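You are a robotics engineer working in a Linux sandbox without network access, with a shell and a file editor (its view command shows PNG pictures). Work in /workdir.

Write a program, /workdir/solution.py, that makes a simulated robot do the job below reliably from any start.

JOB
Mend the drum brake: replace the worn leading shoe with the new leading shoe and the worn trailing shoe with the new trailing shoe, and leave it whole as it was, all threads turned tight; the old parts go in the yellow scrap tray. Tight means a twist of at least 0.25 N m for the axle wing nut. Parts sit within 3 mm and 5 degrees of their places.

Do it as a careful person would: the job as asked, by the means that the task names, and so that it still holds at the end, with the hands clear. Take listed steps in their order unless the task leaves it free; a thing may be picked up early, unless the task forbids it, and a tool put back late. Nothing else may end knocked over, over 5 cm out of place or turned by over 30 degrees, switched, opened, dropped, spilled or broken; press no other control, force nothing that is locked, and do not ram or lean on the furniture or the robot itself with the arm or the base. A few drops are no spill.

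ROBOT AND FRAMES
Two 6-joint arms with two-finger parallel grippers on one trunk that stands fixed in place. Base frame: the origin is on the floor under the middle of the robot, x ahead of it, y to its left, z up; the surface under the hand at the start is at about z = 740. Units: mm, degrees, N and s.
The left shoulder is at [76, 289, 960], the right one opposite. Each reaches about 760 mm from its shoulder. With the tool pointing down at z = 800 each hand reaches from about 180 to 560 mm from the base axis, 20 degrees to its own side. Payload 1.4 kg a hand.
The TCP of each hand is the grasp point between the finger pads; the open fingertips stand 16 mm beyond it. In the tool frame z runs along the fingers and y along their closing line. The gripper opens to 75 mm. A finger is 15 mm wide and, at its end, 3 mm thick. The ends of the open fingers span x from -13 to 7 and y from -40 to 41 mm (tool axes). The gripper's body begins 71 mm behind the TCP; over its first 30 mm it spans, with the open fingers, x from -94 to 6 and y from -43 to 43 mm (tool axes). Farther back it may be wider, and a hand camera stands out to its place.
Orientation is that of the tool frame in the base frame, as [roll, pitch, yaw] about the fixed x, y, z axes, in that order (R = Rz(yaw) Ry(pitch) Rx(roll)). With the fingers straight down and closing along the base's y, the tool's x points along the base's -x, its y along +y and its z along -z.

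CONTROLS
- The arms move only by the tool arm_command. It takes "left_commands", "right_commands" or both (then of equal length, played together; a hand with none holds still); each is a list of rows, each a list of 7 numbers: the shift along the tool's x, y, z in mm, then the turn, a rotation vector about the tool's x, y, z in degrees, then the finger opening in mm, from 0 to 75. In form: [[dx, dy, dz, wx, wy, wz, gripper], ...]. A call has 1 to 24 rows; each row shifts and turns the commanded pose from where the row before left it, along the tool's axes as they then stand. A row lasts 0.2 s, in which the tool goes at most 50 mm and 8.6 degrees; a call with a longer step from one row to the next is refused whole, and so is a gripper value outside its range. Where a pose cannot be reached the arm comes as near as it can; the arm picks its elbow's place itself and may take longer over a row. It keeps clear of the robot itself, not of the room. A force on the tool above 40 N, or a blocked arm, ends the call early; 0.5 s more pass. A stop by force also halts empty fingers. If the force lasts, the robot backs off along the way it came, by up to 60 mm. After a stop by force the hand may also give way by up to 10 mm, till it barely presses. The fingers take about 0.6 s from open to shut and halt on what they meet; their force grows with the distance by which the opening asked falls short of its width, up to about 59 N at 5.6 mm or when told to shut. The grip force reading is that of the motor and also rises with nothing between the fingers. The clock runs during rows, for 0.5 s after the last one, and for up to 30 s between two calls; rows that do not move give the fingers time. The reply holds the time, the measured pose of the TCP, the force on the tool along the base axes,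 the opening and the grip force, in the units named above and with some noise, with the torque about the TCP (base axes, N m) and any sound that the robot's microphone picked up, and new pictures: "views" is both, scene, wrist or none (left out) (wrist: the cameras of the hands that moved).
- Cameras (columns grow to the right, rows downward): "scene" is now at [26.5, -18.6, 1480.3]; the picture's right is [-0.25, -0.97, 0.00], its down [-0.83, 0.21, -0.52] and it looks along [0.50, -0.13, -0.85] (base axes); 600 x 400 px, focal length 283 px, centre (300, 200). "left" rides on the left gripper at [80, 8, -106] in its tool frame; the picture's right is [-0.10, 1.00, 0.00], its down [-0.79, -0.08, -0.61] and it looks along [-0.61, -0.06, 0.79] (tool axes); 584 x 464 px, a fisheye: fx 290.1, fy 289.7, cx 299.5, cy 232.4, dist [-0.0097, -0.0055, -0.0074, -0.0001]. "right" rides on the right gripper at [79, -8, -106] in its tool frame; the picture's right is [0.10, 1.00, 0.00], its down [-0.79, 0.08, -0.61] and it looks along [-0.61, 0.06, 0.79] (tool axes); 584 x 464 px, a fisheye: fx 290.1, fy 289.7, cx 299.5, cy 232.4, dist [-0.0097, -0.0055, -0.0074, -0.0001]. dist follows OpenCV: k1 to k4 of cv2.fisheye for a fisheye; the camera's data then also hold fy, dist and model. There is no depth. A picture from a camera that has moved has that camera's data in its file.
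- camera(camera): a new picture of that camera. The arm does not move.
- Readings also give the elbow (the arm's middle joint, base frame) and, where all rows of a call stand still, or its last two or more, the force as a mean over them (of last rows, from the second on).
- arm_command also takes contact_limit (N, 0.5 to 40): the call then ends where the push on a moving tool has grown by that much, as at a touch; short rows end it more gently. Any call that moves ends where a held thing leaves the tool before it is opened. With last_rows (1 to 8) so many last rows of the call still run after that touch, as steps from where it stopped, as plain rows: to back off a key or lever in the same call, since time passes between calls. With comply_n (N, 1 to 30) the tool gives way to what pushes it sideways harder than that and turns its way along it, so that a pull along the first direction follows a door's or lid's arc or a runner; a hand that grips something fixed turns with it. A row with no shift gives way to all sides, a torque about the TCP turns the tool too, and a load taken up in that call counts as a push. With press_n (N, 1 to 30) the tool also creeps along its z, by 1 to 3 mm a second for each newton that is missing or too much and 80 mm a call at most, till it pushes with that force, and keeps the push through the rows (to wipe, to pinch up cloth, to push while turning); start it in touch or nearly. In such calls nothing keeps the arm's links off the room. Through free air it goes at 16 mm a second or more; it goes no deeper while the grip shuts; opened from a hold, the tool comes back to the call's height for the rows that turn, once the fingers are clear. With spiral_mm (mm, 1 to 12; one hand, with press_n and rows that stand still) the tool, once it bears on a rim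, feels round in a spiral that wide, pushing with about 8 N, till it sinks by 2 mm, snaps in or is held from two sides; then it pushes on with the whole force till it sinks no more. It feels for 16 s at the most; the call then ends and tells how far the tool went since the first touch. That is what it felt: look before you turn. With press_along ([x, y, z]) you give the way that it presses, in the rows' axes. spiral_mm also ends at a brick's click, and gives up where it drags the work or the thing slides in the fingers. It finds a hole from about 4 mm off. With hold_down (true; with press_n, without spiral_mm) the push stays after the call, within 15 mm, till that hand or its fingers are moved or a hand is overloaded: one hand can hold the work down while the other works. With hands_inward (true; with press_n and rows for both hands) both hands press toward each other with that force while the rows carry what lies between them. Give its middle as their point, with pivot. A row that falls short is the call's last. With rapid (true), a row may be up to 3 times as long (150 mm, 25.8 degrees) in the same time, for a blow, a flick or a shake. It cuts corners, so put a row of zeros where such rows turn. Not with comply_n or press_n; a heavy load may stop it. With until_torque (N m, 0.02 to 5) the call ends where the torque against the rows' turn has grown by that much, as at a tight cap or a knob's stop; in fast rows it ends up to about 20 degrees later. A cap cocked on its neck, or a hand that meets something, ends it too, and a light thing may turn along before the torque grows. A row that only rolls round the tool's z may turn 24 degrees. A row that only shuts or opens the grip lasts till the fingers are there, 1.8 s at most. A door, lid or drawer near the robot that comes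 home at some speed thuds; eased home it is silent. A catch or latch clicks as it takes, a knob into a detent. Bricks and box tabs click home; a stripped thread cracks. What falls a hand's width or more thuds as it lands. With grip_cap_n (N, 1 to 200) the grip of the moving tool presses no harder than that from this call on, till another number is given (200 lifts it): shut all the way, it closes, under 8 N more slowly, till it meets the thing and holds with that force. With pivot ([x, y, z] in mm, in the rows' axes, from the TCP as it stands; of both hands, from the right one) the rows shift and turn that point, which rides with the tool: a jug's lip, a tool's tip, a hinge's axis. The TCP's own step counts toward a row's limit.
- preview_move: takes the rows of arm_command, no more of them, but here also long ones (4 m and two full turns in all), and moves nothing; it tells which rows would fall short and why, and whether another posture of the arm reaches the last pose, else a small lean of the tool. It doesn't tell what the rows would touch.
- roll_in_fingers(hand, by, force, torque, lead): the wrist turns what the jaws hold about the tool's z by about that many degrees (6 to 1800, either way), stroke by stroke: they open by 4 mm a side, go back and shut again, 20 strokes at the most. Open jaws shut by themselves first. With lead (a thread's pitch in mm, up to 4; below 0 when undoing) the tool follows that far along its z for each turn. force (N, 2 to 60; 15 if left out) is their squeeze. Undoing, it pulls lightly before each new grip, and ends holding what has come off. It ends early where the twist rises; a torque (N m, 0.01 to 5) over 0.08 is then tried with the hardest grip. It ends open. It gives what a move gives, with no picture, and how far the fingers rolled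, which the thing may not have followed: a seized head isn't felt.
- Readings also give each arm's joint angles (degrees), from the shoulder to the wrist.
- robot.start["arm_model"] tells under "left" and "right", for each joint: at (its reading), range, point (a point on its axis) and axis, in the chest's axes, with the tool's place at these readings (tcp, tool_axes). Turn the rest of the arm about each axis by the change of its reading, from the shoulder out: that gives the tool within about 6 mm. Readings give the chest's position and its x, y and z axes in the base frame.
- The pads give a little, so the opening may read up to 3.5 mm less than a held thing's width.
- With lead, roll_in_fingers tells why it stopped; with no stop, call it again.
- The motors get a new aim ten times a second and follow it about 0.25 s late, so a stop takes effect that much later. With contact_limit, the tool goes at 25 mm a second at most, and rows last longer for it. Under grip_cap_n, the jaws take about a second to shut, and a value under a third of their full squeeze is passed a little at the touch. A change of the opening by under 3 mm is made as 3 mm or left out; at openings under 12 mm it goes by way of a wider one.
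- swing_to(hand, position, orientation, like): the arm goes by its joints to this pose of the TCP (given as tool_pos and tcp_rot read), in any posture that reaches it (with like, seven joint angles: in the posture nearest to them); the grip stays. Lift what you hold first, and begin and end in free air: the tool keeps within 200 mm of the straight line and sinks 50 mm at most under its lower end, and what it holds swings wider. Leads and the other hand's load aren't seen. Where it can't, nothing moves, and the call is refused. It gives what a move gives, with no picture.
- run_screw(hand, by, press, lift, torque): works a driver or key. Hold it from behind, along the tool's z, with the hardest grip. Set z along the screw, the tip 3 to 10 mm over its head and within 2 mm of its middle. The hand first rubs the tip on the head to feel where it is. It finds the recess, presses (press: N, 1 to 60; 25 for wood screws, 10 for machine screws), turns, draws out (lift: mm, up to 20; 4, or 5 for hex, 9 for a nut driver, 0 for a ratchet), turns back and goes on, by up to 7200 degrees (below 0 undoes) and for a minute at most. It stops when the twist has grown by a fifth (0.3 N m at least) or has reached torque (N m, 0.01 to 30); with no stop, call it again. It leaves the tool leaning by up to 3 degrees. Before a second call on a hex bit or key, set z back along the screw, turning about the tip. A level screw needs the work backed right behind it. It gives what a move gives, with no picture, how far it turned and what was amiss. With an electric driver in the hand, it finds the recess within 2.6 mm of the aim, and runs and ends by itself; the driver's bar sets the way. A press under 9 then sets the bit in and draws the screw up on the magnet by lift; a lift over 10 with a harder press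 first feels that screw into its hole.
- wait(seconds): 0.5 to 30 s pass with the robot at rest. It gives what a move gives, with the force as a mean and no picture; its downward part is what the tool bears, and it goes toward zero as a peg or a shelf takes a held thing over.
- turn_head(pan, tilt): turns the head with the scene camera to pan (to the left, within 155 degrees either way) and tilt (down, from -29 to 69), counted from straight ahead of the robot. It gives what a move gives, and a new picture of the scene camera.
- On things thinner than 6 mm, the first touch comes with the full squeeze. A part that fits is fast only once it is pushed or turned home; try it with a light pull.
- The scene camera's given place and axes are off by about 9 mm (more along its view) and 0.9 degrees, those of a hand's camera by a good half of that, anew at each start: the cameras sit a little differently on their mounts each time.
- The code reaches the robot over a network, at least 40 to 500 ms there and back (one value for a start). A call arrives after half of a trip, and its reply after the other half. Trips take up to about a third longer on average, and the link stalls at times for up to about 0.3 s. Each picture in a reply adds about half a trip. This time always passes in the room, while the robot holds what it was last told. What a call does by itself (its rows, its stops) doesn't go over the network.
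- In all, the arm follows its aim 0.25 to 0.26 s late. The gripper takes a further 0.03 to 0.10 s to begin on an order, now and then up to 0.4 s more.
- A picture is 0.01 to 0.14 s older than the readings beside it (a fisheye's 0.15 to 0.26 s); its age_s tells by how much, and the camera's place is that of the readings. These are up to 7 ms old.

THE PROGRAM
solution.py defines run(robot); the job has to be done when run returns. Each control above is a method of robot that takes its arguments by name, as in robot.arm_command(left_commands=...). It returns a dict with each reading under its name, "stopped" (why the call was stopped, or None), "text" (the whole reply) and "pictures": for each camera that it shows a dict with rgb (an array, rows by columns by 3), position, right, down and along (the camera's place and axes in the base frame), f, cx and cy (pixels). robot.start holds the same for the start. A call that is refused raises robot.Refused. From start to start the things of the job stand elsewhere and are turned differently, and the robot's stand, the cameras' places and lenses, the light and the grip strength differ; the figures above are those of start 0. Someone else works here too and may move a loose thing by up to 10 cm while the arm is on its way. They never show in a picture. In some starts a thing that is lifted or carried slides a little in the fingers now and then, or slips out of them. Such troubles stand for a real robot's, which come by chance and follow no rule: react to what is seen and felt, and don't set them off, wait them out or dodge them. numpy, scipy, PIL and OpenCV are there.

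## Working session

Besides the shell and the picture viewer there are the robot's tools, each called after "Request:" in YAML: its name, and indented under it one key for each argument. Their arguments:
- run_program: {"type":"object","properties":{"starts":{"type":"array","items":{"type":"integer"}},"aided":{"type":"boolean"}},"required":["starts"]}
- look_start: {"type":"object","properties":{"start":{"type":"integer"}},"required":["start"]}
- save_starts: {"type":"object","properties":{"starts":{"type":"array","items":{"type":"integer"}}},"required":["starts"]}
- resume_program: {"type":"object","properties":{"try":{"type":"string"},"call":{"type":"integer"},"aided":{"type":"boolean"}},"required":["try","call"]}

Start 0 reads:
t: 0.0
left_tool_pos: [322.7, 88.9, 966.7]
left_tcp_rot: [179.7, 0.0, -180.0]
left_force: [0.1, 0.6, 0.5]
left_moment: [0.0, 0.01, 0.0]
left_gripper_width: 74.9
left_grip_force: 0.0
left_joint angles: [34.6, 22.4, 0.0, 80.7, 77.0, 90.3, 34.7]
left_elbow: [158.7, 231.0, 1204.1]
right_tool_pos: [293.5, -160.2, 1012.7]
right_tcp_rot: [179.5, 0.2, 179.9]
right_force: [-1.0, 0.7, 0.3]
right_moment: [0.04, 0.01, -0.01]
right_gripper_width: 74.9
right_grip_force: 0.0
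right_joint angles: [26.5, 8.5, 0.0, 88.0, 83.2, 89.6, 26.6]
right_elbow: [113.2, -273.8, 1221.0]
chest position: [-0.0, 0.0, 960.0]
chest axes: [[1.0, -0.0002, 0.0], [0.0002, 1.0, 0.0], [0.0, 0.0, 1.0]]
head pan, tilt: [-14.4, 58.7]
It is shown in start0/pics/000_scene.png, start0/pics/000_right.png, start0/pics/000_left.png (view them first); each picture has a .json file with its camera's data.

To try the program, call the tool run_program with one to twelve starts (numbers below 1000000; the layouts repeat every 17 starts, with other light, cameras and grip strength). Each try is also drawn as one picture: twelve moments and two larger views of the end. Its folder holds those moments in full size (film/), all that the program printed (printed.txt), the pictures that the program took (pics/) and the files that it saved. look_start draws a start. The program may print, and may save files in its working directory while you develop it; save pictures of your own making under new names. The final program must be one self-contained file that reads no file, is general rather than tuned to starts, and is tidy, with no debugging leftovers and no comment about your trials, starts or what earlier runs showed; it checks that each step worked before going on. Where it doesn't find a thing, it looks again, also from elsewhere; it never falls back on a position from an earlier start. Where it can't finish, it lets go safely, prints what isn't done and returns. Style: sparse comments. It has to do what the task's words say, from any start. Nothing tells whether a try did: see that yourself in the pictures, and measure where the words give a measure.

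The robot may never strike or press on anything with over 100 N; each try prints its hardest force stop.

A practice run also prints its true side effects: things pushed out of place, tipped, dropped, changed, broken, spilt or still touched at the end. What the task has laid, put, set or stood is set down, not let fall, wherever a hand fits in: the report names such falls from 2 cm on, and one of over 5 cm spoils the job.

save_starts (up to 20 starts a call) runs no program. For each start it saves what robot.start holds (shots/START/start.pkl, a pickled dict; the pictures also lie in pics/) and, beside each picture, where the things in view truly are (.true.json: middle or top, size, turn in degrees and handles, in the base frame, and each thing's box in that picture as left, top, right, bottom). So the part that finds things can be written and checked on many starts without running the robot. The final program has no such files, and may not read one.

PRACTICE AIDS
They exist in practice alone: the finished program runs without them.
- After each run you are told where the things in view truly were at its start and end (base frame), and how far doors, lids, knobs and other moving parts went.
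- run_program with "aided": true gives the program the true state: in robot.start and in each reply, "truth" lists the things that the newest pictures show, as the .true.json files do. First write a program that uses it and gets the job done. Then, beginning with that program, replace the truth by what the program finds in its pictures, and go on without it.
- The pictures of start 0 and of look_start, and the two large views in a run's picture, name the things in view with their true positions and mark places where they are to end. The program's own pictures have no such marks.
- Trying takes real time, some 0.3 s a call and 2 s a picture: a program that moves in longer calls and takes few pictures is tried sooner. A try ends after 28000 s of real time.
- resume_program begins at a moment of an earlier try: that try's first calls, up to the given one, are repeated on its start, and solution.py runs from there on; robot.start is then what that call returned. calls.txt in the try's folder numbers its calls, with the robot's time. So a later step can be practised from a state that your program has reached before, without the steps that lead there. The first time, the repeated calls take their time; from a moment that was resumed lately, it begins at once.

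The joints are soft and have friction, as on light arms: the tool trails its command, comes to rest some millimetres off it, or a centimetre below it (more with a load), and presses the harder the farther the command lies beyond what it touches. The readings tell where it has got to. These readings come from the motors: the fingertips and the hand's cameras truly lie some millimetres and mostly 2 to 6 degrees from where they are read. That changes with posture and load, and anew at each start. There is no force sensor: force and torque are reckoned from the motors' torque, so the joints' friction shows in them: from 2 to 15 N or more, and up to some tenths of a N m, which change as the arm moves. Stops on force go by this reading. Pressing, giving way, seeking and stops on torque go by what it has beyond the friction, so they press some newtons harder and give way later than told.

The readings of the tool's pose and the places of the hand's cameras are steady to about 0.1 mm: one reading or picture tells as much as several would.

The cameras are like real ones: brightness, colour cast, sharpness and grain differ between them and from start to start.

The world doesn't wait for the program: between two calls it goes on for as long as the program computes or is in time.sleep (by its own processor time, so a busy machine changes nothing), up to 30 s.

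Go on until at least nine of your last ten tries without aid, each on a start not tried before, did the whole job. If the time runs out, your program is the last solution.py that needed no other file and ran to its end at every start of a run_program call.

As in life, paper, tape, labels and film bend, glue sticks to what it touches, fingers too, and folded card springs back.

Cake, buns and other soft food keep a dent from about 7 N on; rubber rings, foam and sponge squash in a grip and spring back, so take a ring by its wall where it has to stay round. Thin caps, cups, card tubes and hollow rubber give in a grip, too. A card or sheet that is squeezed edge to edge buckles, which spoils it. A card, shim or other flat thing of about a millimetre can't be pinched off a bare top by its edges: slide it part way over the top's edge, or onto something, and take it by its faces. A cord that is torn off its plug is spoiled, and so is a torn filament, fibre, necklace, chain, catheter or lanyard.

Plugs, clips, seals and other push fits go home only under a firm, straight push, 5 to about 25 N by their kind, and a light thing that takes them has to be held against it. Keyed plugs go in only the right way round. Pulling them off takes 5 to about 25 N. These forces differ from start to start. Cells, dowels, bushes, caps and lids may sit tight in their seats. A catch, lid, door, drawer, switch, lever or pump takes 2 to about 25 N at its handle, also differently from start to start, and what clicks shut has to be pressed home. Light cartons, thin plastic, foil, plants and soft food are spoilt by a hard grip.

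```bash
cd /workdir; ls -laR . | head -50; cat start0/pics/*.json; nproc; python3 -c "import cv2, scipy, numpy; print(cv2.__version__, scipy.__version__, numpy.__version__)"
```

```text
.:
total 16
drwxr-xr-x  4 agent agent 4096 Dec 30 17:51 .
drwxr-xr-x 22 root  root  4096 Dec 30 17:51 ..
drwxr-xr-x  2 agent agent 4096 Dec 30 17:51 pics
drwxr-xr-x  3 agent agent 4096 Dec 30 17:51 start0

./pics:
total 8
drwxr-xr-x 2 agent agent 4096 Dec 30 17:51 .
drwxr-xr-x 4 agent agent 4096 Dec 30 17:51 ..

./start0:
total 12
drwxr-xr-x 3 agent agent 4096 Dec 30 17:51 .
drwxr-xr-x 4 agent agent 4096 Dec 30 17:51 ..
drwxr-xr-x 2 agent agent 4096 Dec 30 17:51 pics

./start0/pics:
total 1144
drwxr-xr-x 2 agent agent   4096 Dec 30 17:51 .
drwxr-xr-x 3 agent agent   4096 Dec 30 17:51 ..
-rw-r--r-- 1 agent agent    274 Jan  1  1970 000_left.json
-rw-r--r-- 1 agent agent 388332 Jan  1  1970 000_left.png
-rw-r--r-- 1 agent agent    274 Jan  1  1970 000_right.json
-rw-r--r-- 1 agent agent 402125 Jan  1  1970 000_right.png
-rw-r--r-- 1 agent agent    195 Jan  1  1970 000_scene.json
-rw-r--r-- 1 agent agent 355417 Jan  1  1970 000_scene.png
{"position": [243.3, 95.6, 1073.3], "right": [0.0972, 0.9952, 0.0057], "down": [0.7861, -0.0803, 0.6128], "along": [0.6104, -0.0551, -0.7902], "f": 290.1, "cx": 299.5, "cy": 232.4, "fy": 289.7, "dist": [-0.0097, -0.0055, -0.0074, -0.0001], "model": "fisheye", "age_s": 0.21}{"position": [214.1, -169.1, 1119.3], "right": [-0.096, 0.9954, 0.0078], "down": [0.7849, 0.0709, 0.6155], "along": [0.6121, 0.0652, -0.788], "f": 290.1, "cx": 299.5, "cy": 232.4, "fy": 289.7, "dist": [-0.0097, -0.0055, -0.0074, -0.0001], "model": "fisheye", "age_s": 0.178}{"position": [26.5, -18.6, 1480.3], "right": [-0.249, -0.9685, 0.0], "down": [-0.8272, 0.2126, -0.5202], "along": [0.5038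, -0.1295, -0.8541], "f": 283.0, "cx": 300.0, "cy": 200.0, "age_s": 0.019}2
4.12.0 1.16.1 2.3.5
```

View /workdir/start0/pics/000_scene.png

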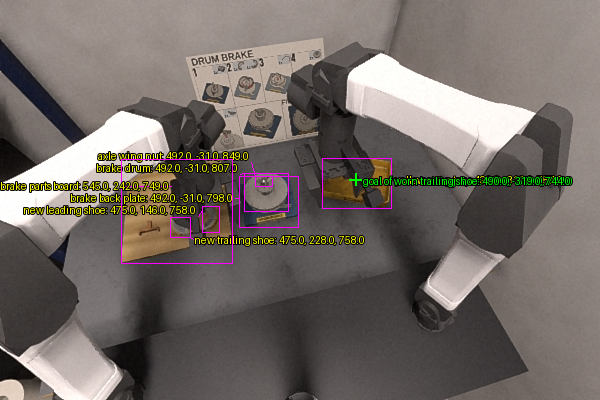

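View /workdir/start0/pics/000_right.png

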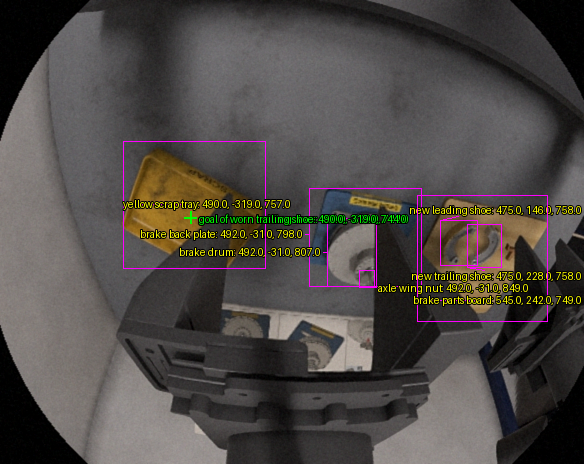

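View /workdir/start0/pics/000_left.png

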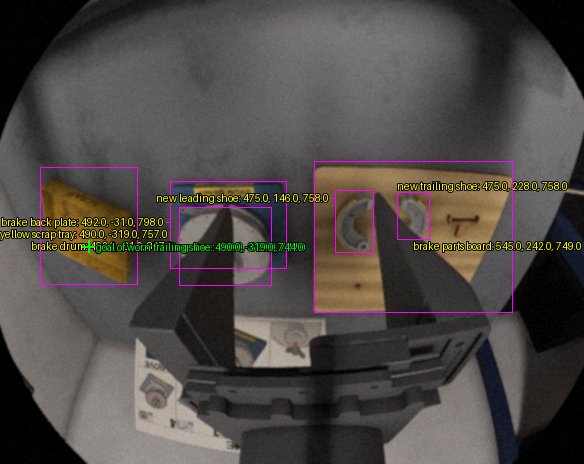

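Request:
save_starts:
  starts: [0,1,2,3,4,5,6,7,8,9,10,11,12,13,14,15,16]

```text
shots/0: start.pkl, pics/000_scene.true.json, pics/000_right.true.json, pics/000_left.true.json
shots/1: start.pkl, pics/000_scene.true.json, pics/000_right.true.json, pics/000_left.true.json
shots/2: start.pkl, pics/000_scene.true.json, pics/000_right.true.json, pics/000_left.true.json
shots/3: start.pkl, pics/000_scene.true.json, pics/000_right.true.json, pics/000_left.true.json
shots/4: start.pkl, pics/000_scene.true.json, pics/000_right.true.json, pics/000_left.true.json
shots/5: start.pkl, pics/000_scene.true.json, pics/000_right.true.json, pics/000_left.true.json
shots/6: start.pkl, pics/000_scene.true.json, pics/000_right.true.json, pics/000_left.true.json
shots/7: start.pkl, pics/000_scene.true.json, pics/000_right.true.json, pics/000_left.true.json
shots/8: start.pkl, pics/000_scene.true.json, pics/000_right.true.json, pics/000_left.true.json
shots/9: start.pkl, pics/000_scene.true.json, pics/000_right.true.json, pics/000_left.true.json
shots/10: start.pkl, pics/000_scene.true.json, pics/000_right.true.json, pics/000_left.true.json
shots/11: start.pkl, pics/000_scene.true.json, pics/000_right.true.json, pics/000_left.true.json
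shots/12: start.pkl, pics/000_scene.true.json, pics/000_right.true.json, pics/000_left.true.json
shots/13: start.pkl, pics/000_scene.true.json, pics/000_right.true.json, pics/000_left.true.json
shots/14: start.pkl, pics/000_scene.true.json, pics/000_right.true.json, pics/000_left.true.json
shots/15: start.pkl, pics/000_scene.true.json, pics/000_right.true.json, pics/000_left.true.json
shots/16: start.pkl, pics/000_scene.true.json, pics/000_right.true.json, pics/000_left.true.json
```

Request:
look_start:
  start: 1

```text
t: 0.0
left_tool_pos: [306.9, 130.0, 967.3]
left_tcp_rot: [-179.7, -0.2, 179.9]
left_force: [0.1, 0.5, -0.7]
left_moment: [-0.01, -0.03, 0.0]
left_gripper_width: 75.1
left_grip_force: 0.1
left_joint angles: [30.2, 14.2, 0.0, 91.4, 74.4, 89.7, 30.1]
left_elbow: [133.1, 256.8, 1216.1]
right_tool_pos: [307.7, -127.4, 967.1]
right_tcp_rot: [179.6, 0.0, -179.8]
right_force: [0.2, -0.8, 0.4]
right_moment: [0.0, 0.0, 0.01]
right_gripper_width: 75.1
right_grip_force: 0.0
right_joint angles: [30.5, 14.5, 0.0, 91.1, 74.2, 89.7, 30.2]
right_elbow: [133.9, -255.9, 1216.1]
chest position: [0.0, 0.0, 960.1]
chest axes: [[1.0, -0.0002, 0.0], [0.0002, 1.0, 0.0], [0.0, 0.0, 1.0]]
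head pan, tilt: [0.9, 56.7]
pictures: runs/002_start1/pics/000_scene.png, runs/002_start1/pics/000_right.png, runs/002_start1/pics/000_left.png
```

```bash
cd /workdir; ls -R shots/0 runs | head -40; cat shots/0/pics/000_scene.true.json; echo; cat shots/0/pics/000_left.true.json; python3 -c "
import pickle
d=pickle.load(open('shots/0/start.pkl','rb'))
for k,v in d.items():
    if k=='pictures':
        for c,p in v.items(): print(c,{kk:(vv if kk!='rgb' else vv.shape) for kk,vv in p.items()})
    else: print(repr(k),v)
"
```

```text
runs:
002_start1

runs/002_start1:
pics

runs/002_start1/pics:
000_left.json
000_left.png
000_right.json
000_right.png
000_scene.json
000_scene.png

shots/0:
pics
start.pkl

shots/0/pics:
000_left.json
000_left.png
000_left.true.json
000_right.json
000_right.png
000_right.true.json
000_scene.json
000_scene.png
000_scene.true.json
{"time_s": 0.0, "things": [{"name": "brake back plate", "centre": [492.0, -31.0, 798.0], "size": [160.0, 150.0, 116.0], "yaw": -92.0, "tilt": 0, "foot_top_z": [740.0, 856.0], "box": [239, 176, 298, 227]}, {"name": "new leading shoe", "centre": [475.0, 146.0, 758.0], "size": [51.0, 91.0, 18.0], "yaw": -90.0, "tilt": 0, "foot_top_z": [749.0, 767.0], "box": [202, 206, 219, 232]}, {"name": "new trailing shoe", "centre": [475.0, 228.0, 758.0], "size": [51.0, 91.0, 18.0], "yaw": 90.0, "tilt": 180, "foot_top_z": [749.0, 767.0], "box": [170, 217, 190, 237]}, {"name": "brake drum", "centre": [492.0, -31.0, 807.0], "size": [128.0, 128.0, 60.0], "yaw": -92.0, "tilt": 0, "foot_top_z": [777.0, 837.0], "box": [244, 173, 288, 211]}, {"name": "axle wing nut", "centre": [492.0, -31.0, 849.0], "size": [48.0, 19.0, 24.0], "yaw": -92.0, "tilt": 0, "foot_top_z": [837.0, 861.0], "box": [255, 176, 272, 186]}, {"name": "tray", "top": [490.0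, -319.0, 744.0], "size": [194.0, 154.0], "yaw": -117.0}, {"name": "brake parts board", "centre": [545.0, 242.0, 749.0], "size": [300.0, 300.0, 19.0], "yaw": -90.0, "tilt": 0, "foot_top_z": [740.0, 759.0], "box": [121, 159, 232, 263]}, {"name": "yellow scrap tray", "centre": [490.0, -319.0, 757.0], "size": [200.0, 160.0, 35.0], "yaw": -117.0, "tilt": 0, "foot_top_z": [740.0, 775.0], "box": [322, 158, 391, 208]}]}
{"time_s": 0.0, "things": [{"name": "brake back plate", "centre": [492.0, -31.0, 798.0], "size": [160.0, 150.0, 116.0], "yaw": -92.0, "tilt": 0, "foot_top_z": [740.0, 856.0], "box": [170, 181, 286, 268]}, {"name": "new leading shoe", "centre": [475.0, 146.0, 758.0], "size": [51.0, 91.0, 18.0], "yaw": -90.0, "tilt": 0, "foot_top_z": [749.0, 767.0], "box": [335, 190, 373, 252]}, {"name": "new trailing shoe", "centre": [475.0, 228.0, 758.0], "size": [51.0, 91.0, 18.0], "yaw": 90.0, "tilt": 180, "foot_top_z": [749.0, 767.0], "box": [397, 192, 429, 239]}, {"name": "brake drum", "centre": [492.0, -31.0, 807.0], "size": [128.0, 128.0, 60.0], "yaw": -92.0, "tilt": 0, "foot_top_z": [777.0, 837.0], "box": [179, 207, 271, 285]}, {"name": "axle wing nut", "centre": [492.0, -31.0, 849.0], "size": [48.0, 19.0, 24.0], "yaw": -92.0, "tilt": 0, "foot_top_z": [837.0, 861.0]}, {"name": "tray", "top": [490.0, -319.0, 744.0], "size": [194.0, 154.0], "yaw": -117.0}, {"name": "brake parts board", "centre": [545.0, 242.0, 749.0], "size": [300.0, 300.0, 19.0], "yaw": -90.0, "tilt": 0, "foot_top_z": [740.0, 759.0], "box": [314, 161, 512, 312]}, {"name": "yellow scrap tray", "centre": [490.0, -319.0, 757.0], "size": [200.0, 160.0, 35.0], "yaw": -117.0, "tilt": 0, "foot_top_z": [740.0, 775.0], "box": [40, 167, 137, 284]}]}'stopped' None
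'text' t: 0.0
left_tool_pos: [322.7, 88.9, 966.7]
left_tcp_rot: [179.7, 0.0, -180.0]
left_force: [0.1, 0.6, 0.5]
left_moment: [0.0, 0.01, 0.0]
left_gripper_width: 74.9
left_grip_force: 0.0
left_joint angles: [34.6, 22.4, 0.0, 80.7, 77.0, 90.3, 34.7]
left_elbow: [158.7, 231.0, 1204.1]
right_tool_pos: [293.5, -160.2, 1012.7]
right_tcp_rot: [179.5, 0.2, 179.9]
right_force: [-1.0, 0.7, 0.3]
right_moment: [0.04, 0.01, -0.01]
right_gripper_width: 74.9
right_grip_force: 0.0
right_joint angles: [26.5, 8.5, 0.0, 88.0, 83.2, 89.6, 26.6]
right_elbow: [113.2, -273.8, 1221.0]
chest position: [-0.0, 0.0, 960.0]
chest axes: [[1.0, -0.0002, 0.0], [0.0002, 1.0, 0.0], [0.0, 0.0, 1.0]]
head pan, tilt: [-14.4, 58.7]
't' 0.0
'left_tool_pos' [322.7, 88.9, 966.7]
'left_tcp_rot' [179.7, 0.0, -180.0]
'left_force' [0.1, 0.6, 0.5]
'left_moment' [0.0, 0.01, 0.0]
'left_gripper_width' 74.9
'left_grip_force' 0.0
'left_joint angles' [34.6, 22.4, 0.0, 80.7, 77.0, 90.3, 34.7]
'left_elbow' [158.7, 231.0, 1204.1]
'right_tool_pos' [293.5, -160.2, 1012.7]
'right_tcp_rot' [179.5, 0.2, 179.9]
'right_force' [-1.0, 0.7, 0.3]
'right_moment' [0.04, 0.01, -0.01]
'right_gripper_width' 74.9
'right_grip_force' 0.0
'right_joint angles' [26.5, 8.5, 0.0, 88.0, 83.2, 89.6, 26.6]
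'right_elbow' [113.2, -273.8, 1221.0]
'chest position' [-0.0, 0.0, 960.0]
'chest axes' [[1.0, -0.0002, 0.0], [0.0002, 1.0, 0.0], [0.0, 0.0, 1.0]]
'head pan, tilt' [-14.4, 58.7]
scene {'position': array([  26.5,  -18.6, 1480.3]), 'right': array([-0.249 , -0.9685,  0.    ]), 'down': array([-0.8272,  0.2126, -0.5202]), 'along': array([ 0.5038, -0.1295, -0.8541]), 'f': 283.0, 'cx': 300.0, 'cy': 200.0, 'age_s': 0.019, 'rgb': (400, 600, 3)}
right {'position': array([ 214.1, -169.1, 1119.3]), 'right': array([-0.096 ,  0.9954,  0.0078]), 'down': array([0.7849, 0.0709, 0.6155]), 'along': array([ 0.6121,  0.0652, -0.788 ]), 'f': 290.1, 'cx': 299.5, 'cy': 232.4, 'fy': 289.7, 'dist': array([-0.0097, -0.0055, -0.0074, -0.0001]), 'model': 'fisheye', 'age_s': 0.178, 'rgb': (464, 584, 3)}
left {'position': array([ 243.3,   95.6, 1073.3]), 'right': array([0.0972, 0.9952, 0.0057]), 'down': array([ 0.7861, -0.0803,  0.6128]), 'along': array([ 0.6104, -0.0551, -0.7902]), 'f': 290.1, 'cx': 299.5, 'cy': 232.4, 'fy': 289.7, 'dist': array([-0.0097, -0.0055, -0.0074, -0.0001]), 'model': 'fisheye', 'age_s': 0.21, 'rgb': (464, 584, 3)}
'arm_model' {'left': {'at': [34.64, 22.41, 0.01, 80.69, 77.05, 90.29, 34.67], 'range': [[-148.0, 173.0], [-88.0, 118.0], [0.0, 0.0], [2.0, 175.0], [-88.0, 88.0], [2.0, 178.0], [-118.0, 118.0]], 'point': [[60.0, 300.0, -40.9], [76.4, 288.6, 0.0], [76.4, 288.6, 0.0], [159.2, 231.4, 244.1], [366.8, 88.0, 247.0], [399.1, 65.7, 172.9], [366.6, 88.3, 137.7]], 'axis': [[0.0, 0.0, -1.0], [0.5685, 0.8227, 0.0], [0.0, 0.0, 0.0], [0.5685, 0.8227, 0.0], [0.5685, 0.8227, 0.0], [0.8227, -0.5685, -0.0026], [-0.0007, -0.0057, 1.0]], 'slides': [False, False, False, False, False, False, False], 'tcp': [322.7, 89.1, 6.6], 'tool_axes': [[-1.0, -0.0004, -0.0007], [-0.0004, 1.0, 0.0057],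 [0.0007, 0.0057, -1.0]]}, 'right': {'at': [26.53, 8.49, 0.0, 88.0, 83.16, 89.65, 26.62], 'range': [[-148.0, 173.0], [-88.0, 118.0], [0.0, 0.0], [2.0, 175.0], [-88.0, 88.0], [2.0, 178.0], [-118.0, 118.0]], 'point': [[60.0, -300.0, -40.9], [77.9, -291.0, 0.0], [77.9, -291.0, 0.0], [112.7, -273.6, 261.1], [336.6, -161.9, 293.0], [372.4, -144.1, 219.3], [337.1, -161.4, 183.7]], 'axis': [[0.0, 0.0, 1.0], [-0.4466, 0.8947, 0.0], [0.0, 0.0, 0.0], [-0.4466, 0.8947, 0.0], [-0.4466, 0.8947, 0.0], [-0.8947, -0.4466, -0.0062], [0.0028, 0.0083, -1.0]], 'slides': [False, False, False, False, False, False, False], 'tcp': [293.5, -160.3, 52.6], 'tool_axes': [[-1.0, 0.0017, -0.0028], [0.0016, 1.0, 0.0083], [0.0028, 0.0083, -1.0]]}}
```

View /workdir/runs/002_start1/pics/000_scene.png

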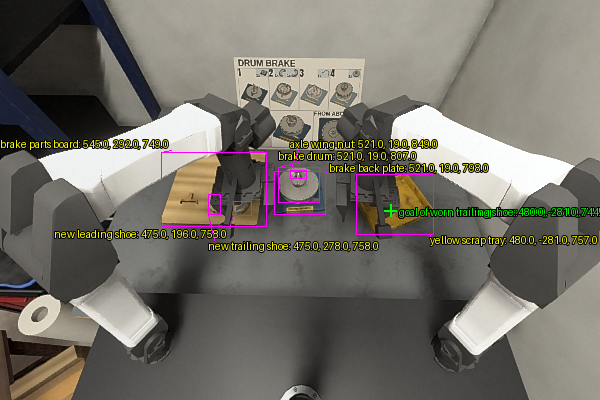

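```bash
cd /workdir; python3 -c "
import json,pickle
for s in range(17):
    d=json.load(open(f'shots/{s}/pics/000_scene.true.json'))
    st=pickle.load(open(f'shots/{s}/start.pkl','rb'))
    print(s, st['left_tool_pos'], st['right_tool_pos'], st['head pan, tilt'], st['chest position'])
    for t in d['things']:
        if t['name']!='tray': print('    ',t['name'],t.get('centre'),t['size'],t['yaw'],t['tilt'])
"
python3 -c "
import cv2,numpy as np
ims=[cv2.imread(f'/workdir/shots/{s}/pics/000_scene.png') for s in range(17)]
ims.append(ims[0]*0)
cv2.imwrite('/tmp/m.png',np.vstack([np.hstack(ims[i*3:i*3+3]) for i in range(3)]))
cv2.imwrite('/tmp/m2.png',np.vstack([np.hstack(ims[i*3:i*3+3]) for i in range(3,6)]))
"
```

```text
0 [322.7, 88.9, 966.7] [293.5, -160.2, 1012.7] [-14.4, 58.7] [-0.0, 0.0, 960.0]
     brake back plate [492.0, -31.0, 798.0] [160.0, 150.0, 116.0] -92.0 0
     new leading shoe [475.0, 146.0, 758.0] [51.0, 91.0, 18.0] -90.0 0
     new trailing shoe [475.0, 228.0, 758.0] [51.0, 91.0, 18.0] 90.0 180
     brake drum [492.0, -31.0, 807.0] [128.0, 128.0, 60.0] -92.0 0
     axle wing nut [492.0, -31.0, 849.0] [48.0, 19.0, 24.0] -92.0 0
     brake parts board [545.0, 242.0, 749.0] [300.0, 300.0, 19.0] -90.0 0
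     yellow scrap tray [490.0, -319.0, 757.0] [200.0, 160.0, 35.0] -117.0 0
1 [306.9, 130.0, 967.3] [307.7, -127.4, 967.1] [0.9, 56.7] [0.0, 0.0, 960.1]
     brake back plate [521.0, 19.0, 798.0] [160.0, 150.0, 116.0] -84.0 0
     new leading shoe [475.0, 196.0, 758.0] [51.0, 91.0, 18.0] -90.0 0
     new trailing shoe [475.0, 278.0, 758.0] [51.0, 91.0, 18.0] 90.0 180
     brake drum [521.0, 19.0, 807.0] [128.0, 128.0, 60.0] -84.0 0
     axle wing nut [521.0, 19.0, 849.0] [48.0, 19.0, 24.0] -84.0 0
     yellow scrap tray [480.0, -281.0, 757.0] [200.0, 160.0, 35.0] -68.0 0
     brake parts board [545.0, 292.0, 749.0] [300.0, 300.0, 19.0] -90.0 0
2 [346.1, 190.7, 967.5] [314.1, -111.6, 967.1] [6.6, 57.5] [-0.0, -0.1, 960.0]
     brake back plate [530.0, 68.0, 798.0] [160.0, 150.0, 116.0] -88.0 0
     new leading shoe [476.0, 261.0, 758.0] [51.0, 91.0, 18.0] -91.0 0
     new trailing shoe [478.0, 343.0, 758.0] [51.0, 91.0, 18.0] 89.0 180
     brake drum [530.0, 68.0, 807.0] [128.0, 128.0, 60.0] -88.0 0
     axle wing nut [530.0, 68.0, 849.0] [48.0, 19.0, 24.0] -88.0 0
     yellow scrap tray [493.0, -240.0, 757.0] [200.0, 160.0, 35.0] -102.0 0
     brake parts board [549.0, 356.0, 749.0] [300.0, 300.0, 19.0] -91.0 0
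3 [268.6, 60.2, 967.2] [331.4, -216.0, 989.3] [-7.8, 56.8] [-0.1, -0.1, 960.2]
     brake back plate [506.0, -80.0, 798.0] [160.0, 150.0, 116.0] -91.0 0
     new leading shoe [477.0, 144.0, 758.0] [51.0, 91.0, 18.0] -91.0 0
     new trailing shoe [478.0, 227.0, 758.0] [51.0, 91.0, 18.0] 89.0 180
     brake drum [506.0, -80.0, 807.0] [128.0, 128.0, 60.0] -91.0 0
     axle wing nut [506.0, -80.0, 849.0] [48.0, 19.0, 24.0] -91.0 0
     yellow scrap tray [436.0, -314.0, 757.0] [200.0, 160.0, 35.0] -104.0 0
     brake parts board [549.0, 240.0, 749.0] [300.0, 300.0, 19.0] -91.0 0
4 [320.6, 100.9, 967.1] [337.7, -204.6, 967.2] [-15.7, 57.8] [-0.1, -0.2, 960.1]
     brake back plate [503.0, -84.0, 798.0] [160.0, 150.0, 116.0] -86.0 0
     new leading shoe [477.0, 101.0, 758.0] [51.0, 91.0, 18.0] -89.0 0
     new trailing shoe [476.0, 184.0, 758.0] [51.0, 91.0, 18.0] 91.0 180
     brake drum [503.0, -84.0, 807.0] [128.0, 128.0, 60.0] -86.0 0
     axle wing nut [503.0, -84.0, 849.0] [48.0, 19.0, 24.0] -86.0 0
     yellow scrap tray [515.0, -297.0, 757.0] [200.0, 160.0, 35.0] -86.0 0
     brake parts board [547.0, 198.0, 749.0] [300.0, 300.0, 19.0] -89.0 0
5 [277.0, 186.0, 1020.7] [313.8, -113.7, 967.0] [2.5, 56.0] [0.1, -0.2, 960.2]
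     brake back plate [492.0, 64.0, 798.0] [160.0, 150.0, 116.0] -85.0 0
     new leading shoe [479.0, 266.0, 758.0] [51.0, 91.0, 18.0] -90.0 0
     new trailing shoe [479.0, 349.0, 758.0] [51.0, 91.0, 18.0] 90.0 180
     brake drum [492.0, 64.0, 807.0] [128.0, 128.0, 60.0] -85.0 0
     axle wing nut [492.0, 64.0, 849.0] [48.0, 19.0, 24.0] -85.0 0
     yellow scrap tray [536.0, -204.0, 757.0] [200.0, 160.0, 35.0] -78.0 0
     brake parts board [549.0, 362.0, 749.0] [300.0, 300.0, 19.0] -90.0 0
6 [288.9, 167.5, 1015.3] [306.0, -131.8, 966.9] [-0.3, 56.7] [-0.0, 0.1, 960.0]
     brake back plate [503.0, 36.0, 798.0] [160.0, 150.0, 116.0] -94.0 0
     new leading shoe [475.0, 246.0, 758.0] [51.0, 91.0, 18.0] -90.0 0
     new trailing shoe [475.0, 328.0, 758.0] [51.0, 91.0, 18.0] 90.0 180
     brake drum [503.0, 36.0, 807.0] [128.0, 128.0, 60.0] -94.0 0
     axle wing nut [503.0, 36.0, 849.0] [48.0, 19.0, 24.0] -94.0 0
     yellow scrap tray [475.0, -240.0, 757.0] [200.0, 160.0, 35.0] -102.0 0
     brake parts board [545.0, 342.0, 749.0] [300.0, 300.0, 19.0] -90.0 0
7 [265.9, 60.6, 967.8] [337.7, -204.4, 967.2] [-3.5, 55.7] [0.1, 0.0, 960.0]
     brake back plate [512.0, -91.0, 798.0] [160.0, 150.0, 116.0] -103.0 0
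     new leading shoe [482.0, 114.0, 758.0] [51.0, 91.0, 18.0] -89.0 0
     new trailing shoe [480.0, 196.0, 758.0] [51.0, 91.0, 18.0] 91.0 180
     brake drum [512.0, -91.0, 807.0] [128.0, 128.0, 60.0] -103.0 0
     axle wing nut [512.0, -91.0, 849.0] [48.0, 19.0, 24.0] -103.0 0
     yellow scrap tray [487.0, -315.0, 757.0] [200.0, 160.0, 35.0] -91.0 0
     brake parts board [550.0, 211.0, 749.0] [300.0, 300.0, 19.0] -89.0 0
8 [325.3, 218.0, 972.1] [270.9, -44.6, 966.8] [7.4, 59.2] [-0.0, 0.0, 960.1]
     brake back plate [485.0, 77.0, 798.0] [160.0, 150.0, 116.0] -90.0 0
     new leading shoe [381.0, 373.0, 755.0] [51.0, 91.0, 18.0] -4.0 14
     new trailing shoe [475.0, 328.0, 758.0] [51.0, 91.0, 18.0] 90.0 180
     brake drum [485.0, 77.0, 807.0] [128.0, 128.0, 60.0] -90.0 0
     axle wing nut [485.0, 77.0, 849.0] [48.0, 19.0, 24.0] -90.0 0
     yellow scrap tray [435.0, -164.0, 757.0] [200.0, 160.0, 35.0] -107.0 0
     brake parts board [545.0, 342.0, 749.0] [300.0, 300.0, 19.0] -90.0 0
9 [296.0, 158.5, 1012.4] [298.8, -149.9, 988.0] [-11.7, 58.9] [-0.2, -0.1, 960.0]
     brake back plate [514.0, 13.0, 798.0] [160.0, 150.0, 116.0] -88.0 0
     new leading shoe [475.0, 196.0, 758.0] [51.0, 91.0, 18.0] -90.0 0
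     new trailing shoe [475.0, 278.0, 758.0] [51.0, 91.0, 18.0] 90.0 180
     brake drum [514.0, 13.0, 807.0] [128.0, 128.0, 60.0] -88.0 0
     axle wing nut [514.0, 13.0, 849.0] [48.0, 19.0, 24.0] -88.0 0
     yellow scrap tray [542.0, -283.0, 757.0] [200.0, 160.0, 35.0] -66.0 0
     brake parts board [545.0, 292.0, 749.0] [300.0, 300.0, 19.0] -90.0 0
10 [279.0, 182.9, 1006.2] [313.3, -119.1, 1005.3] [-5.0, 57.1] [-0.1, -0.0, 960.1]
     brake back plate [502.0, 67.0, 798.0] [160.0, 150.0, 116.0] -86.0 0
     new leading shoe [475.0, 246.0, 758.0] [51.0, 91.0, 18.0] -90.0 0
     new trailing shoe [475.0, 328.0, 758.0] [51.0, 91.0, 18.0] 90.0 180
     brake drum [502.0, 67.0, 807.0] [128.0, 128.0, 60.0] -86.0 0
     axle wing nut [502.0, 67.0, 849.0] [48.0, 19.0, 24.0] -86.0 0
     yellow scrap tray [491.0, -244.0, 757.0] [200.0, 160.0, 35.0] -81.0 0
     brake parts board [545.0, 342.0, 749.0] [300.0, 300.0, 19.0] -90.0 0
11 [307.0, 248.4, 966.9] [271.2, -41.5, 989.8] [7.1, 56.3] [-0.1, -0.0, 959.9]
     brake back plate [520.0, 93.0, 798.0] [160.0, 150.0, 116.0] -84.0 0
     new leading shoe [475.0, 296.0, 758.0] [51.0, 91.0, 18.0] -90.0 0
     new trailing shoe [475.0, 378.0, 758.0] [51.0, 91.0, 18.0] 90.0 180
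     brake drum [520.0, 93.0, 807.0] [128.0, 128.0, 60.0] -84.0 0
     axle wing nut [520.0, 93.0, 849.0] [48.0, 19.0, 24.0] -84.0 0
     brake parts board [545.0, 392.0, 749.0] [300.0, 300.0, 19.0] -90.0 0
     yellow scrap tray [525.0, -167.0, 757.0] [200.0, 160.0, 35.0] -52.0 0
12 [346.4, 188.6, 966.9] [265.7, -68.1, 967.0] [8.2, 47.6] [-0.1, -0.0, 959.9]
     brake back plate [508.0, 35.0, 798.0] [160.0, 150.0, 116.0] -81.0 0
     new leading shoe [480.0, 259.0, 758.0] [51.0, 91.0, 18.0] -91.0 0
     new trailing shoe [481.0, 342.0, 758.0] [51.0, 91.0, 18.0] 89.0 180
     brake drum [508.0, 35.0, 807.0] [128.0, 128.0, 60.0] -81.0 0
     axle wing nut [508.0, 35.0, 849.0] [48.0, 19.0, 24.0] -81.0 0
     yellow scrap tray [468.0, -204.0, 757.0] [200.0, 160.0, 35.0] -115.0 0
     brake parts board [551.0, 355.0, 749.0] [300.0, 300.0, 19.0] -91.0 0
13 [314.7, 117.0, 967.4] [316.6, -107.0, 967.0] [0.3, 54.7] [0.1, -0.0, 960.2]
     brake back plate [512.0, 18.0, 798.0] [160.0, 150.0, 116.0] -95.0 0
     new leading shoe [475.0, 196.0, 758.0] [51.0, 91.0, 18.0] -90.0 0
     new trailing shoe [475.0, 278.0, 758.0] [51.0, 91.0, 18.0] 90.0 180
     brake drum [512.0, 18.0, 807.0] [128.0, 128.0, 60.0] -95.0 0
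     axle wing nut [512.0, 18.0, 849.0] [48.0, 19.0, 24.0] -95.0 0
     yellow scrap tray [467.0, -282.0, 757.0] [200.0, 160.0, 35.0] -59.0 0
     brake parts board [545.0, 292.0, 749.0] [300.0, 300.0, 19.0] -90.0 0
14 [301.4, 145.8, 1007.8] [303.7, -141.7, 991.6] [-2.2, 58.7] [0.2, -0.0, 959.9]
     brake back plate [485.0, 27.0, 798.0] [160.0, 150.0, 116.0] -90.0 0
     new leading shoe [475.0, 196.0, 758.0] [51.0, 91.0, 18.0] -90.0 0
     new trailing shoe [475.0, 278.0, 758.0] [51.0, 91.0, 18.0] 90.0 180
     brake drum [485.0, 27.0, 807.0] [128.0, 128.0, 60.0] -90.0 0
     axle wing nut [485.0, 27.0, 849.0] [48.0, 19.0, 24.0] -90.0 0
     yellow scrap tray [444.0, -267.0, 757.0] [200.0, 160.0, 35.0] -120.0 0
     brake parts board [545.0, 292.0, 749.0] [300.0, 300.0, 19.0] -90.0 0
15 [311.8, 124.6, 967.1] [303.0, -140.9, 1011.6] [-14.9, 50.5] [0.1, -0.0, 960.1]
     brake back plate [495.0, -56.0, 798.0] [160.0, 150.0, 116.0] -86.0 0
     new leading shoe [475.0, 146.0, 758.0] [51.0, 91.0, 18.0] -90.0 0
     new trailing shoe [475.0, 228.0, 758.0] [51.0, 91.0, 18.0] 90.0 180
     brake drum [495.0, -56.0, 807.0] [128.0, 128.0, 60.0] -86.0 0
     axle wing nut [495.0, -56.0, 849.0] [48.0, 19.0, 24.0] -86.0 0
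     brake parts board [545.0, 242.0, 749.0] [300.0, 300.0, 19.0] -90.0 0
     yellow scrap tray [481.0, -296.0, 757.0] [200.0, 160.0, 35.0] -78.0 0
16 [295.7, 152.3, 967.1] [266.2, -66.3, 966.9] [10.3, 57.2] [0.1, 0.0, 960.0]
     brake back plate [524.0, 70.0, 798.0] [160.0, 150.0, 116.0] -86.0 0
     new leading shoe [474.0, 246.0, 758.0] [51.0, 91.0, 18.0] -90.0 0
     new trailing shoe [474.0, 328.0, 758.0] [51.0, 91.0, 18.0] 90.0 180
     brake drum [524.0, 70.0, 807.0] [128.0, 128.0, 60.0] -86.0 0
     axle wing nut [524.0, 70.0, 849.0] [48.0, 19.0, 24.0] -86.0 0
     yellow scrap tray [487.0, -157.0, 757.0] [200.0, 160.0, 35.0] -101.0 0
     brake parts board [545.0, 342.0, 749.0] [300.0, 300.0, 19.0] -90.0 0
```

View /tmp/m.png

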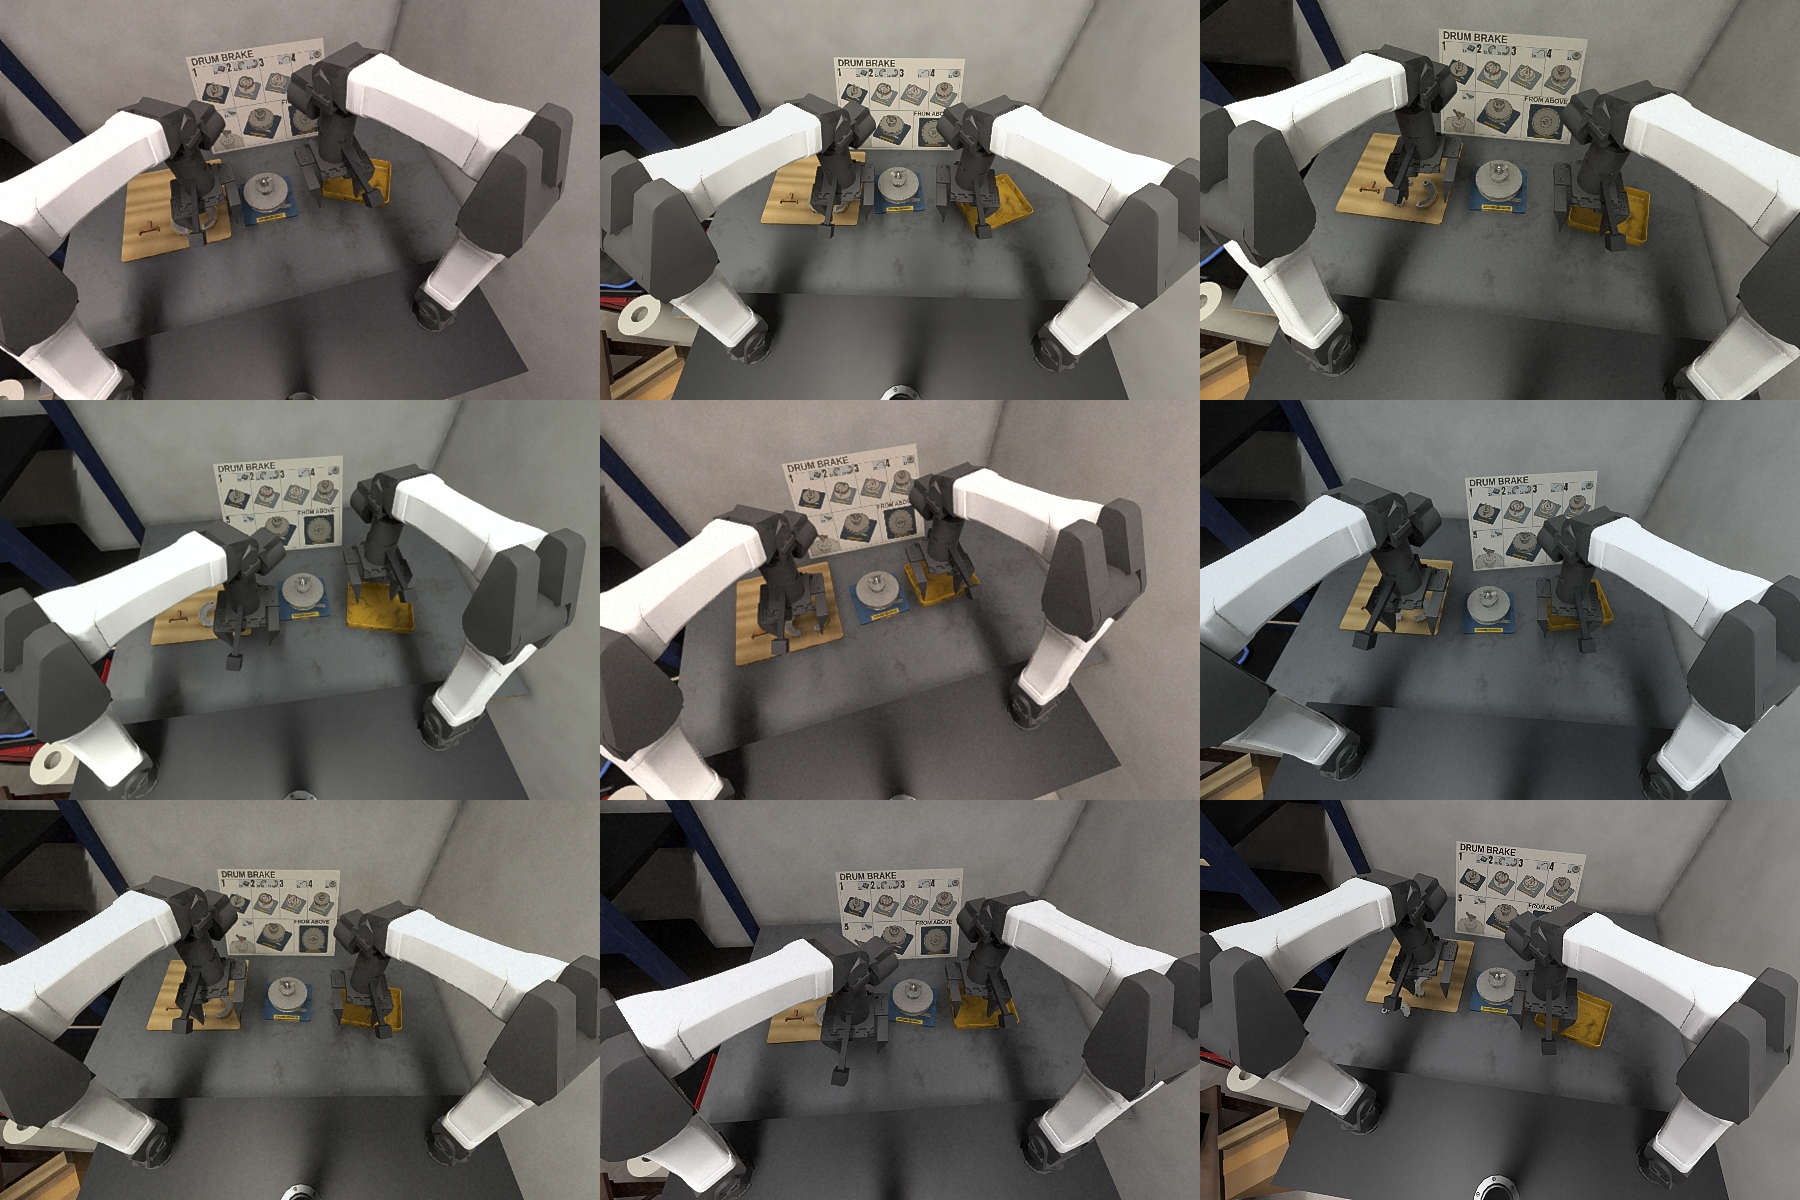

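```bash
mkdir -p /workdir/dev; cd /workdir; cat > dev/lib0.py <<'EOF'
import numpy as np, cv2, json, pickle
from scipy.spatial.transform import Rotation as Rot

def rpy(a): return Rot.from_euler('xyz', a, degrees=True).as_matrix()
def rv(v): return Rot.from_rotvec(np.asarray(v, float), degrees=True).as_matrix()
def torv(R): return Rot.from_matrix(R).as_rotvec(degrees=True)
DOWN = np.diag([-1., 1., -1.])
def down(yaw=0, pitch=0):
    return rv([0, 0, yaw]) @ rv([0, -pitch, 0]) @ DOWN

class Arm:
    def __init__(s, robot, side):
        s.r, s.side = robot, side
        s.take(robot.start)
        s.grip = 75 if s.width > 70 else s.width
    def take(s, rep):
        s.rep = rep
        s.p = np.array(rep[s.side + '_tool_pos'], float)
        s.R = rpy(rep[s.side + '_tcp_rot'])
        s.width = rep[s.side + '_gripper_width']
        s.F = np.array(rep[s.side + '_force'], float)
        s.q = rep[s.side + '_joint angles']
        return rep
    def cmd(s, rows, **kw):
        return s.take(s.r.arm_command(**{s.side + '_commands': [[float(x) for x in r] for r in rows]}, **kw))
    def rows(s, p, R, step=30, astep=7):
        d = np.asarray(p, float) - s.p
        w = torv(s.R.T @ R)
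        n = int(max(1, np.ceil(np.linalg.norm(d) / step), np.ceil(np.linalg.norm(w) / astep)))
        out = []
        for i in range(n):
            Ri = s.R @ rv(w * i / n)
            out.append([*(Ri.T @ d / n), *(w / n), s.grip])
        return out
    def go(s, p, R=None, step=30, **kw):
        R = s.R if R is None else R
        rows = s.rows(p, R, step)
        for i in range(0, len(rows), 24):
            s.cmd(rows[i:i + 24], **kw)
        print(s.side, 'go', np.round(p, 1), '->', s.p, 'err', np.round(s.p - p, 1), 'rot', np.round(torv(s.R @ R.T), 1), 'F', s.F, 'q', s.q, s.rep['stopped'])
    def pic(s):
        rep = s.r.camera(camera=s.side)
        return rep
EOF
cat dev/lib0.py > solution.py; cat >> solution.py <<'EOF'

def run(robot):
    L, R = Arm(robot, 'left'), Arm(robot, 'right')
    print(robot.start.keys())
    print(robot.start.get('truth'))
    R.go([330, -330, 1000], down(0))
    rep = L.cmd([[0,0,0,0,0,0,75]]*2); print(rep['text'])
    L.go([450, 100, 1000], down(0, 45)); rep = L.pic(); print(rep['text']); print(rep.keys())
    L.go([560, 130, 1020], down(0, 70)); L.pic()
    L.go([620, 130, 1020], down(0, 75)); L.pic()
    L.go([620, 30, 1020], down(0, 75)); L.pic()
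    L.go([620, -70, 1020], down(0, 75)); L.pic()
    L.go([620, -70, 930], down(0, 65)); L.pic()
    L.go([620, 30, 930], down(0, 65)); L.pic()
    L.go([620, 130, 930], down(0, 65)); L.pic()
    L.go([500, 130, 1000], down(0, 0)); L.pic()
    L.go([540, 290, 900], down(0, 0)); L.pic()
    L.go([520, 240, 820], down(0, 0)); L.pic()
    L.go([520, 370, 820], down(0, 0)); L.pic()
    L.go([500, 300, 950], down(0, 0)); L.pic()
    L.go([521, 19, 920], down(0, 0)); L.pic()
    L.go([450, 19, 880], down(0, 30)); L.pic()
    L.go([330, 330, 1000], down(0, 0))
    robot.camera(camera='scene')
EOF
```

```text
(no output)
```

Request:
run_program:
  starts: [1]
  aided: true

```text
start 1: the program ran to its end; ended at 31 s after 34 calls; force stops 0; side effects: none; picture: runs/003_start1/film.png
truly, at the start (base frame, mm): brake back plate middle [521.0, 19.0, 798.0], turned -84.0 degrees; new leading shoe middle [475.0, 196.0, 758.0], turned -90.0 degrees; new trailing shoe middle [475.0, 278.0, 758.0], turned 90.0 degrees; brake drum middle [521.0, 19.0, 807.0], turned -84.0 degrees; axle wing nut middle [521.0, 19.0, 849.0], turned -84.0 degrees; tray top [480.0, -281.0, 744.0], turned -68.0 degrees; yellow scrap tray middle [480.0, -281.0, 757.0], turned -68.0 degrees; brake parts board middle [545.0, 292.0, 749.0], turned -90.0 degrees
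truly, at the end (base frame, mm): brake back plate middle [521.0, 19.0, 798.0], turned -84.0 degrees; new leading shoe middle [475.0, 196.0, 758.0], turned -90.0 degrees; new trailing shoe middle [475.0, 278.0, 758.0], turned 90.0 degrees; brake drum middle [521.0, 19.0, 807.0], turned -84.0 degrees; axle wing nut middle [521.0, 19.0, 849.0], turned -84.0 degrees; tray top [480.0, -281.0, 744.0], turned -68.0 degrees; yellow scrap tray middle [480.0, -281.0, 757.0], turned -68.0 degrees; brake parts board middle [545.0, 292.0, 749.0], turned -90.0 degrees
0. ] F [-0.9  0.   0. ] q [33.4, 9.6, 0.0, 97.7, 33.6, 112.5, 25.3] None
taken
dict_keys(['stopped', 'text', 'taken', 'truth', 'pictures'])
left go [ 560  130 1020] -> [ 561.4  129.2 1028.5] err [ 1.4 -0.8  8.5] rot [-0.  -0.6  0. ] F [-1.8  1.3 -0.5] q [25.5, 14.2, 0.0, 104.3, -7.2, 113.9, 9.0] None
left go [ 620  130 1020] -> [ 617.5  131.2 1017. ] err [-2.5  1.2 -3. ] rot [ 0.2 -0.1  0.4] F [-0.4 -0.5  1.1] q [22.6, 24.8, 0.0, 96.7, -15.3, 112.2, 6.0] None
left go [ 620   30 1020] -> [ 622.    30.2 1020.5] err [2.  0.2 0.5] rot [ 0.1 -0.  -0.3] F [-2.7  3.6 -1.8] q [33.1, 35.8, 0.0, 78.5, -6.5, 121.5, 9.4] None
left go [ 620  -70 1020] -> [ 618.7  -70.1 1020.7] err [-1.3 -0.1  0.7] rot [ 0.1  0.1 -0.4] F [-5.5  4.  -2.1] q [42.0, 52.7, 0.0, 48.4, 8.8, 129.9, 13.0] None
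left go [620 -70 930] -> [619.5 -71.4 929.1] err [-0.5 -1.4 -0.9] rot [-0.2 -0.3  0.2] F [-4.3  4.3 -0.2] q [41.1, 61.0, 0.0, 45.3, 15.2, 126.8, 20.4] None
left go [620  30 930] -> [621.6  31.1 924.3] err [ 1.6  1.1 -5.7] rot [0.1 0.7 0.2] F [ 1.2 -1.4 -0.4] q [32.0, 44.0, 0.0, 77.5, -1.9, 118.8, 15.2] None
left go [620 130 930] -> [620.8 129.7 929.4] err [ 0.8 -0.3 -0.6] rot [0.3 0.2 0.3] F [ 3.  -0.9 -0.3] q [21.8, 33.9, 0.0, 94.7, -11.6, 110.1, 9.6] None
left go [ 500  130 1000] -> [529.  130.2 965.6] err [ 29.    0.2 -34.4] rot [  0.9 -17.3  -0.6] F [ 2.5 -1.  -0.6] q [20.5, 59.9, 0.0, 16.5, 87.6, 96.7, 19.0] None
left go [540 290 900] -> [537.5 219.3 940.5] err [ -2.5 -70.7  40.5] rot [ -0.9 -10.4   0.3] F [ 3.5 -0.5  0. ] q [9.0, 60.7, 0.0, 20.8, 88.1, 90.8, 9.3] None
left go [520 240 820] -> [519.9 237.5 822.7] err [-0.1 -2.5  2.7] rot [ 0.1  0.3 -0.5] F [-8.2  0.7 -0.5] q [7.1, 63.9, 0.0, 42.8, 73.6, 90.0, 6.7] None
left go [520 370 820] -> [522.9 371.2 821.7] err [2.9 1.2 1.7] rot [ 0.  -0.7  0.1] F [ 3.9 -0.8  0.1] q [-8.0, 63.8, 0.0, 43.2, 72.3, 89.9, -7.9] None
left go [500 300 950] -> [505.1 318.5 905.5] err [  5.1  18.5 -44.5] rot [-0.2  0.7  0.2] F [ 1.9 -0.4  0.8] q [-2.2, 58.4, 0.0, 34.7, 87.7, 89.9, -2.0] None
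left go [521  19 920] -> [505.6 262.7 913.6] err [-15.4 243.7  -6.4] rot [-0.2 -0.3 -0.1] F [ 7.3 -0.6  0.9] q [4.3, 57.5, 0.0, 34.3, 87.9, 89.8, 4.2] None
left go [450  19 880] -> [448.4  17.7 883. ] err [-1.6 -1.3  3. ] rot [-0.3  0.1  0.2] F [-4.4  4.7  0.4] q [39.3, 34.4, 0.0, 83.3, 38.2, 108.2, 35.6] None
left go [ 330  330 1000] -> [329.  328.4 997. ] err [-1.  -1.6 -3. ] rot [ 0.3 -0.2  0.1] F [-2.6 -0.2 -2.6] q [-5.1, 9.1, 0.0, 90.9, 79.8, 90.2, -5.0] None
```

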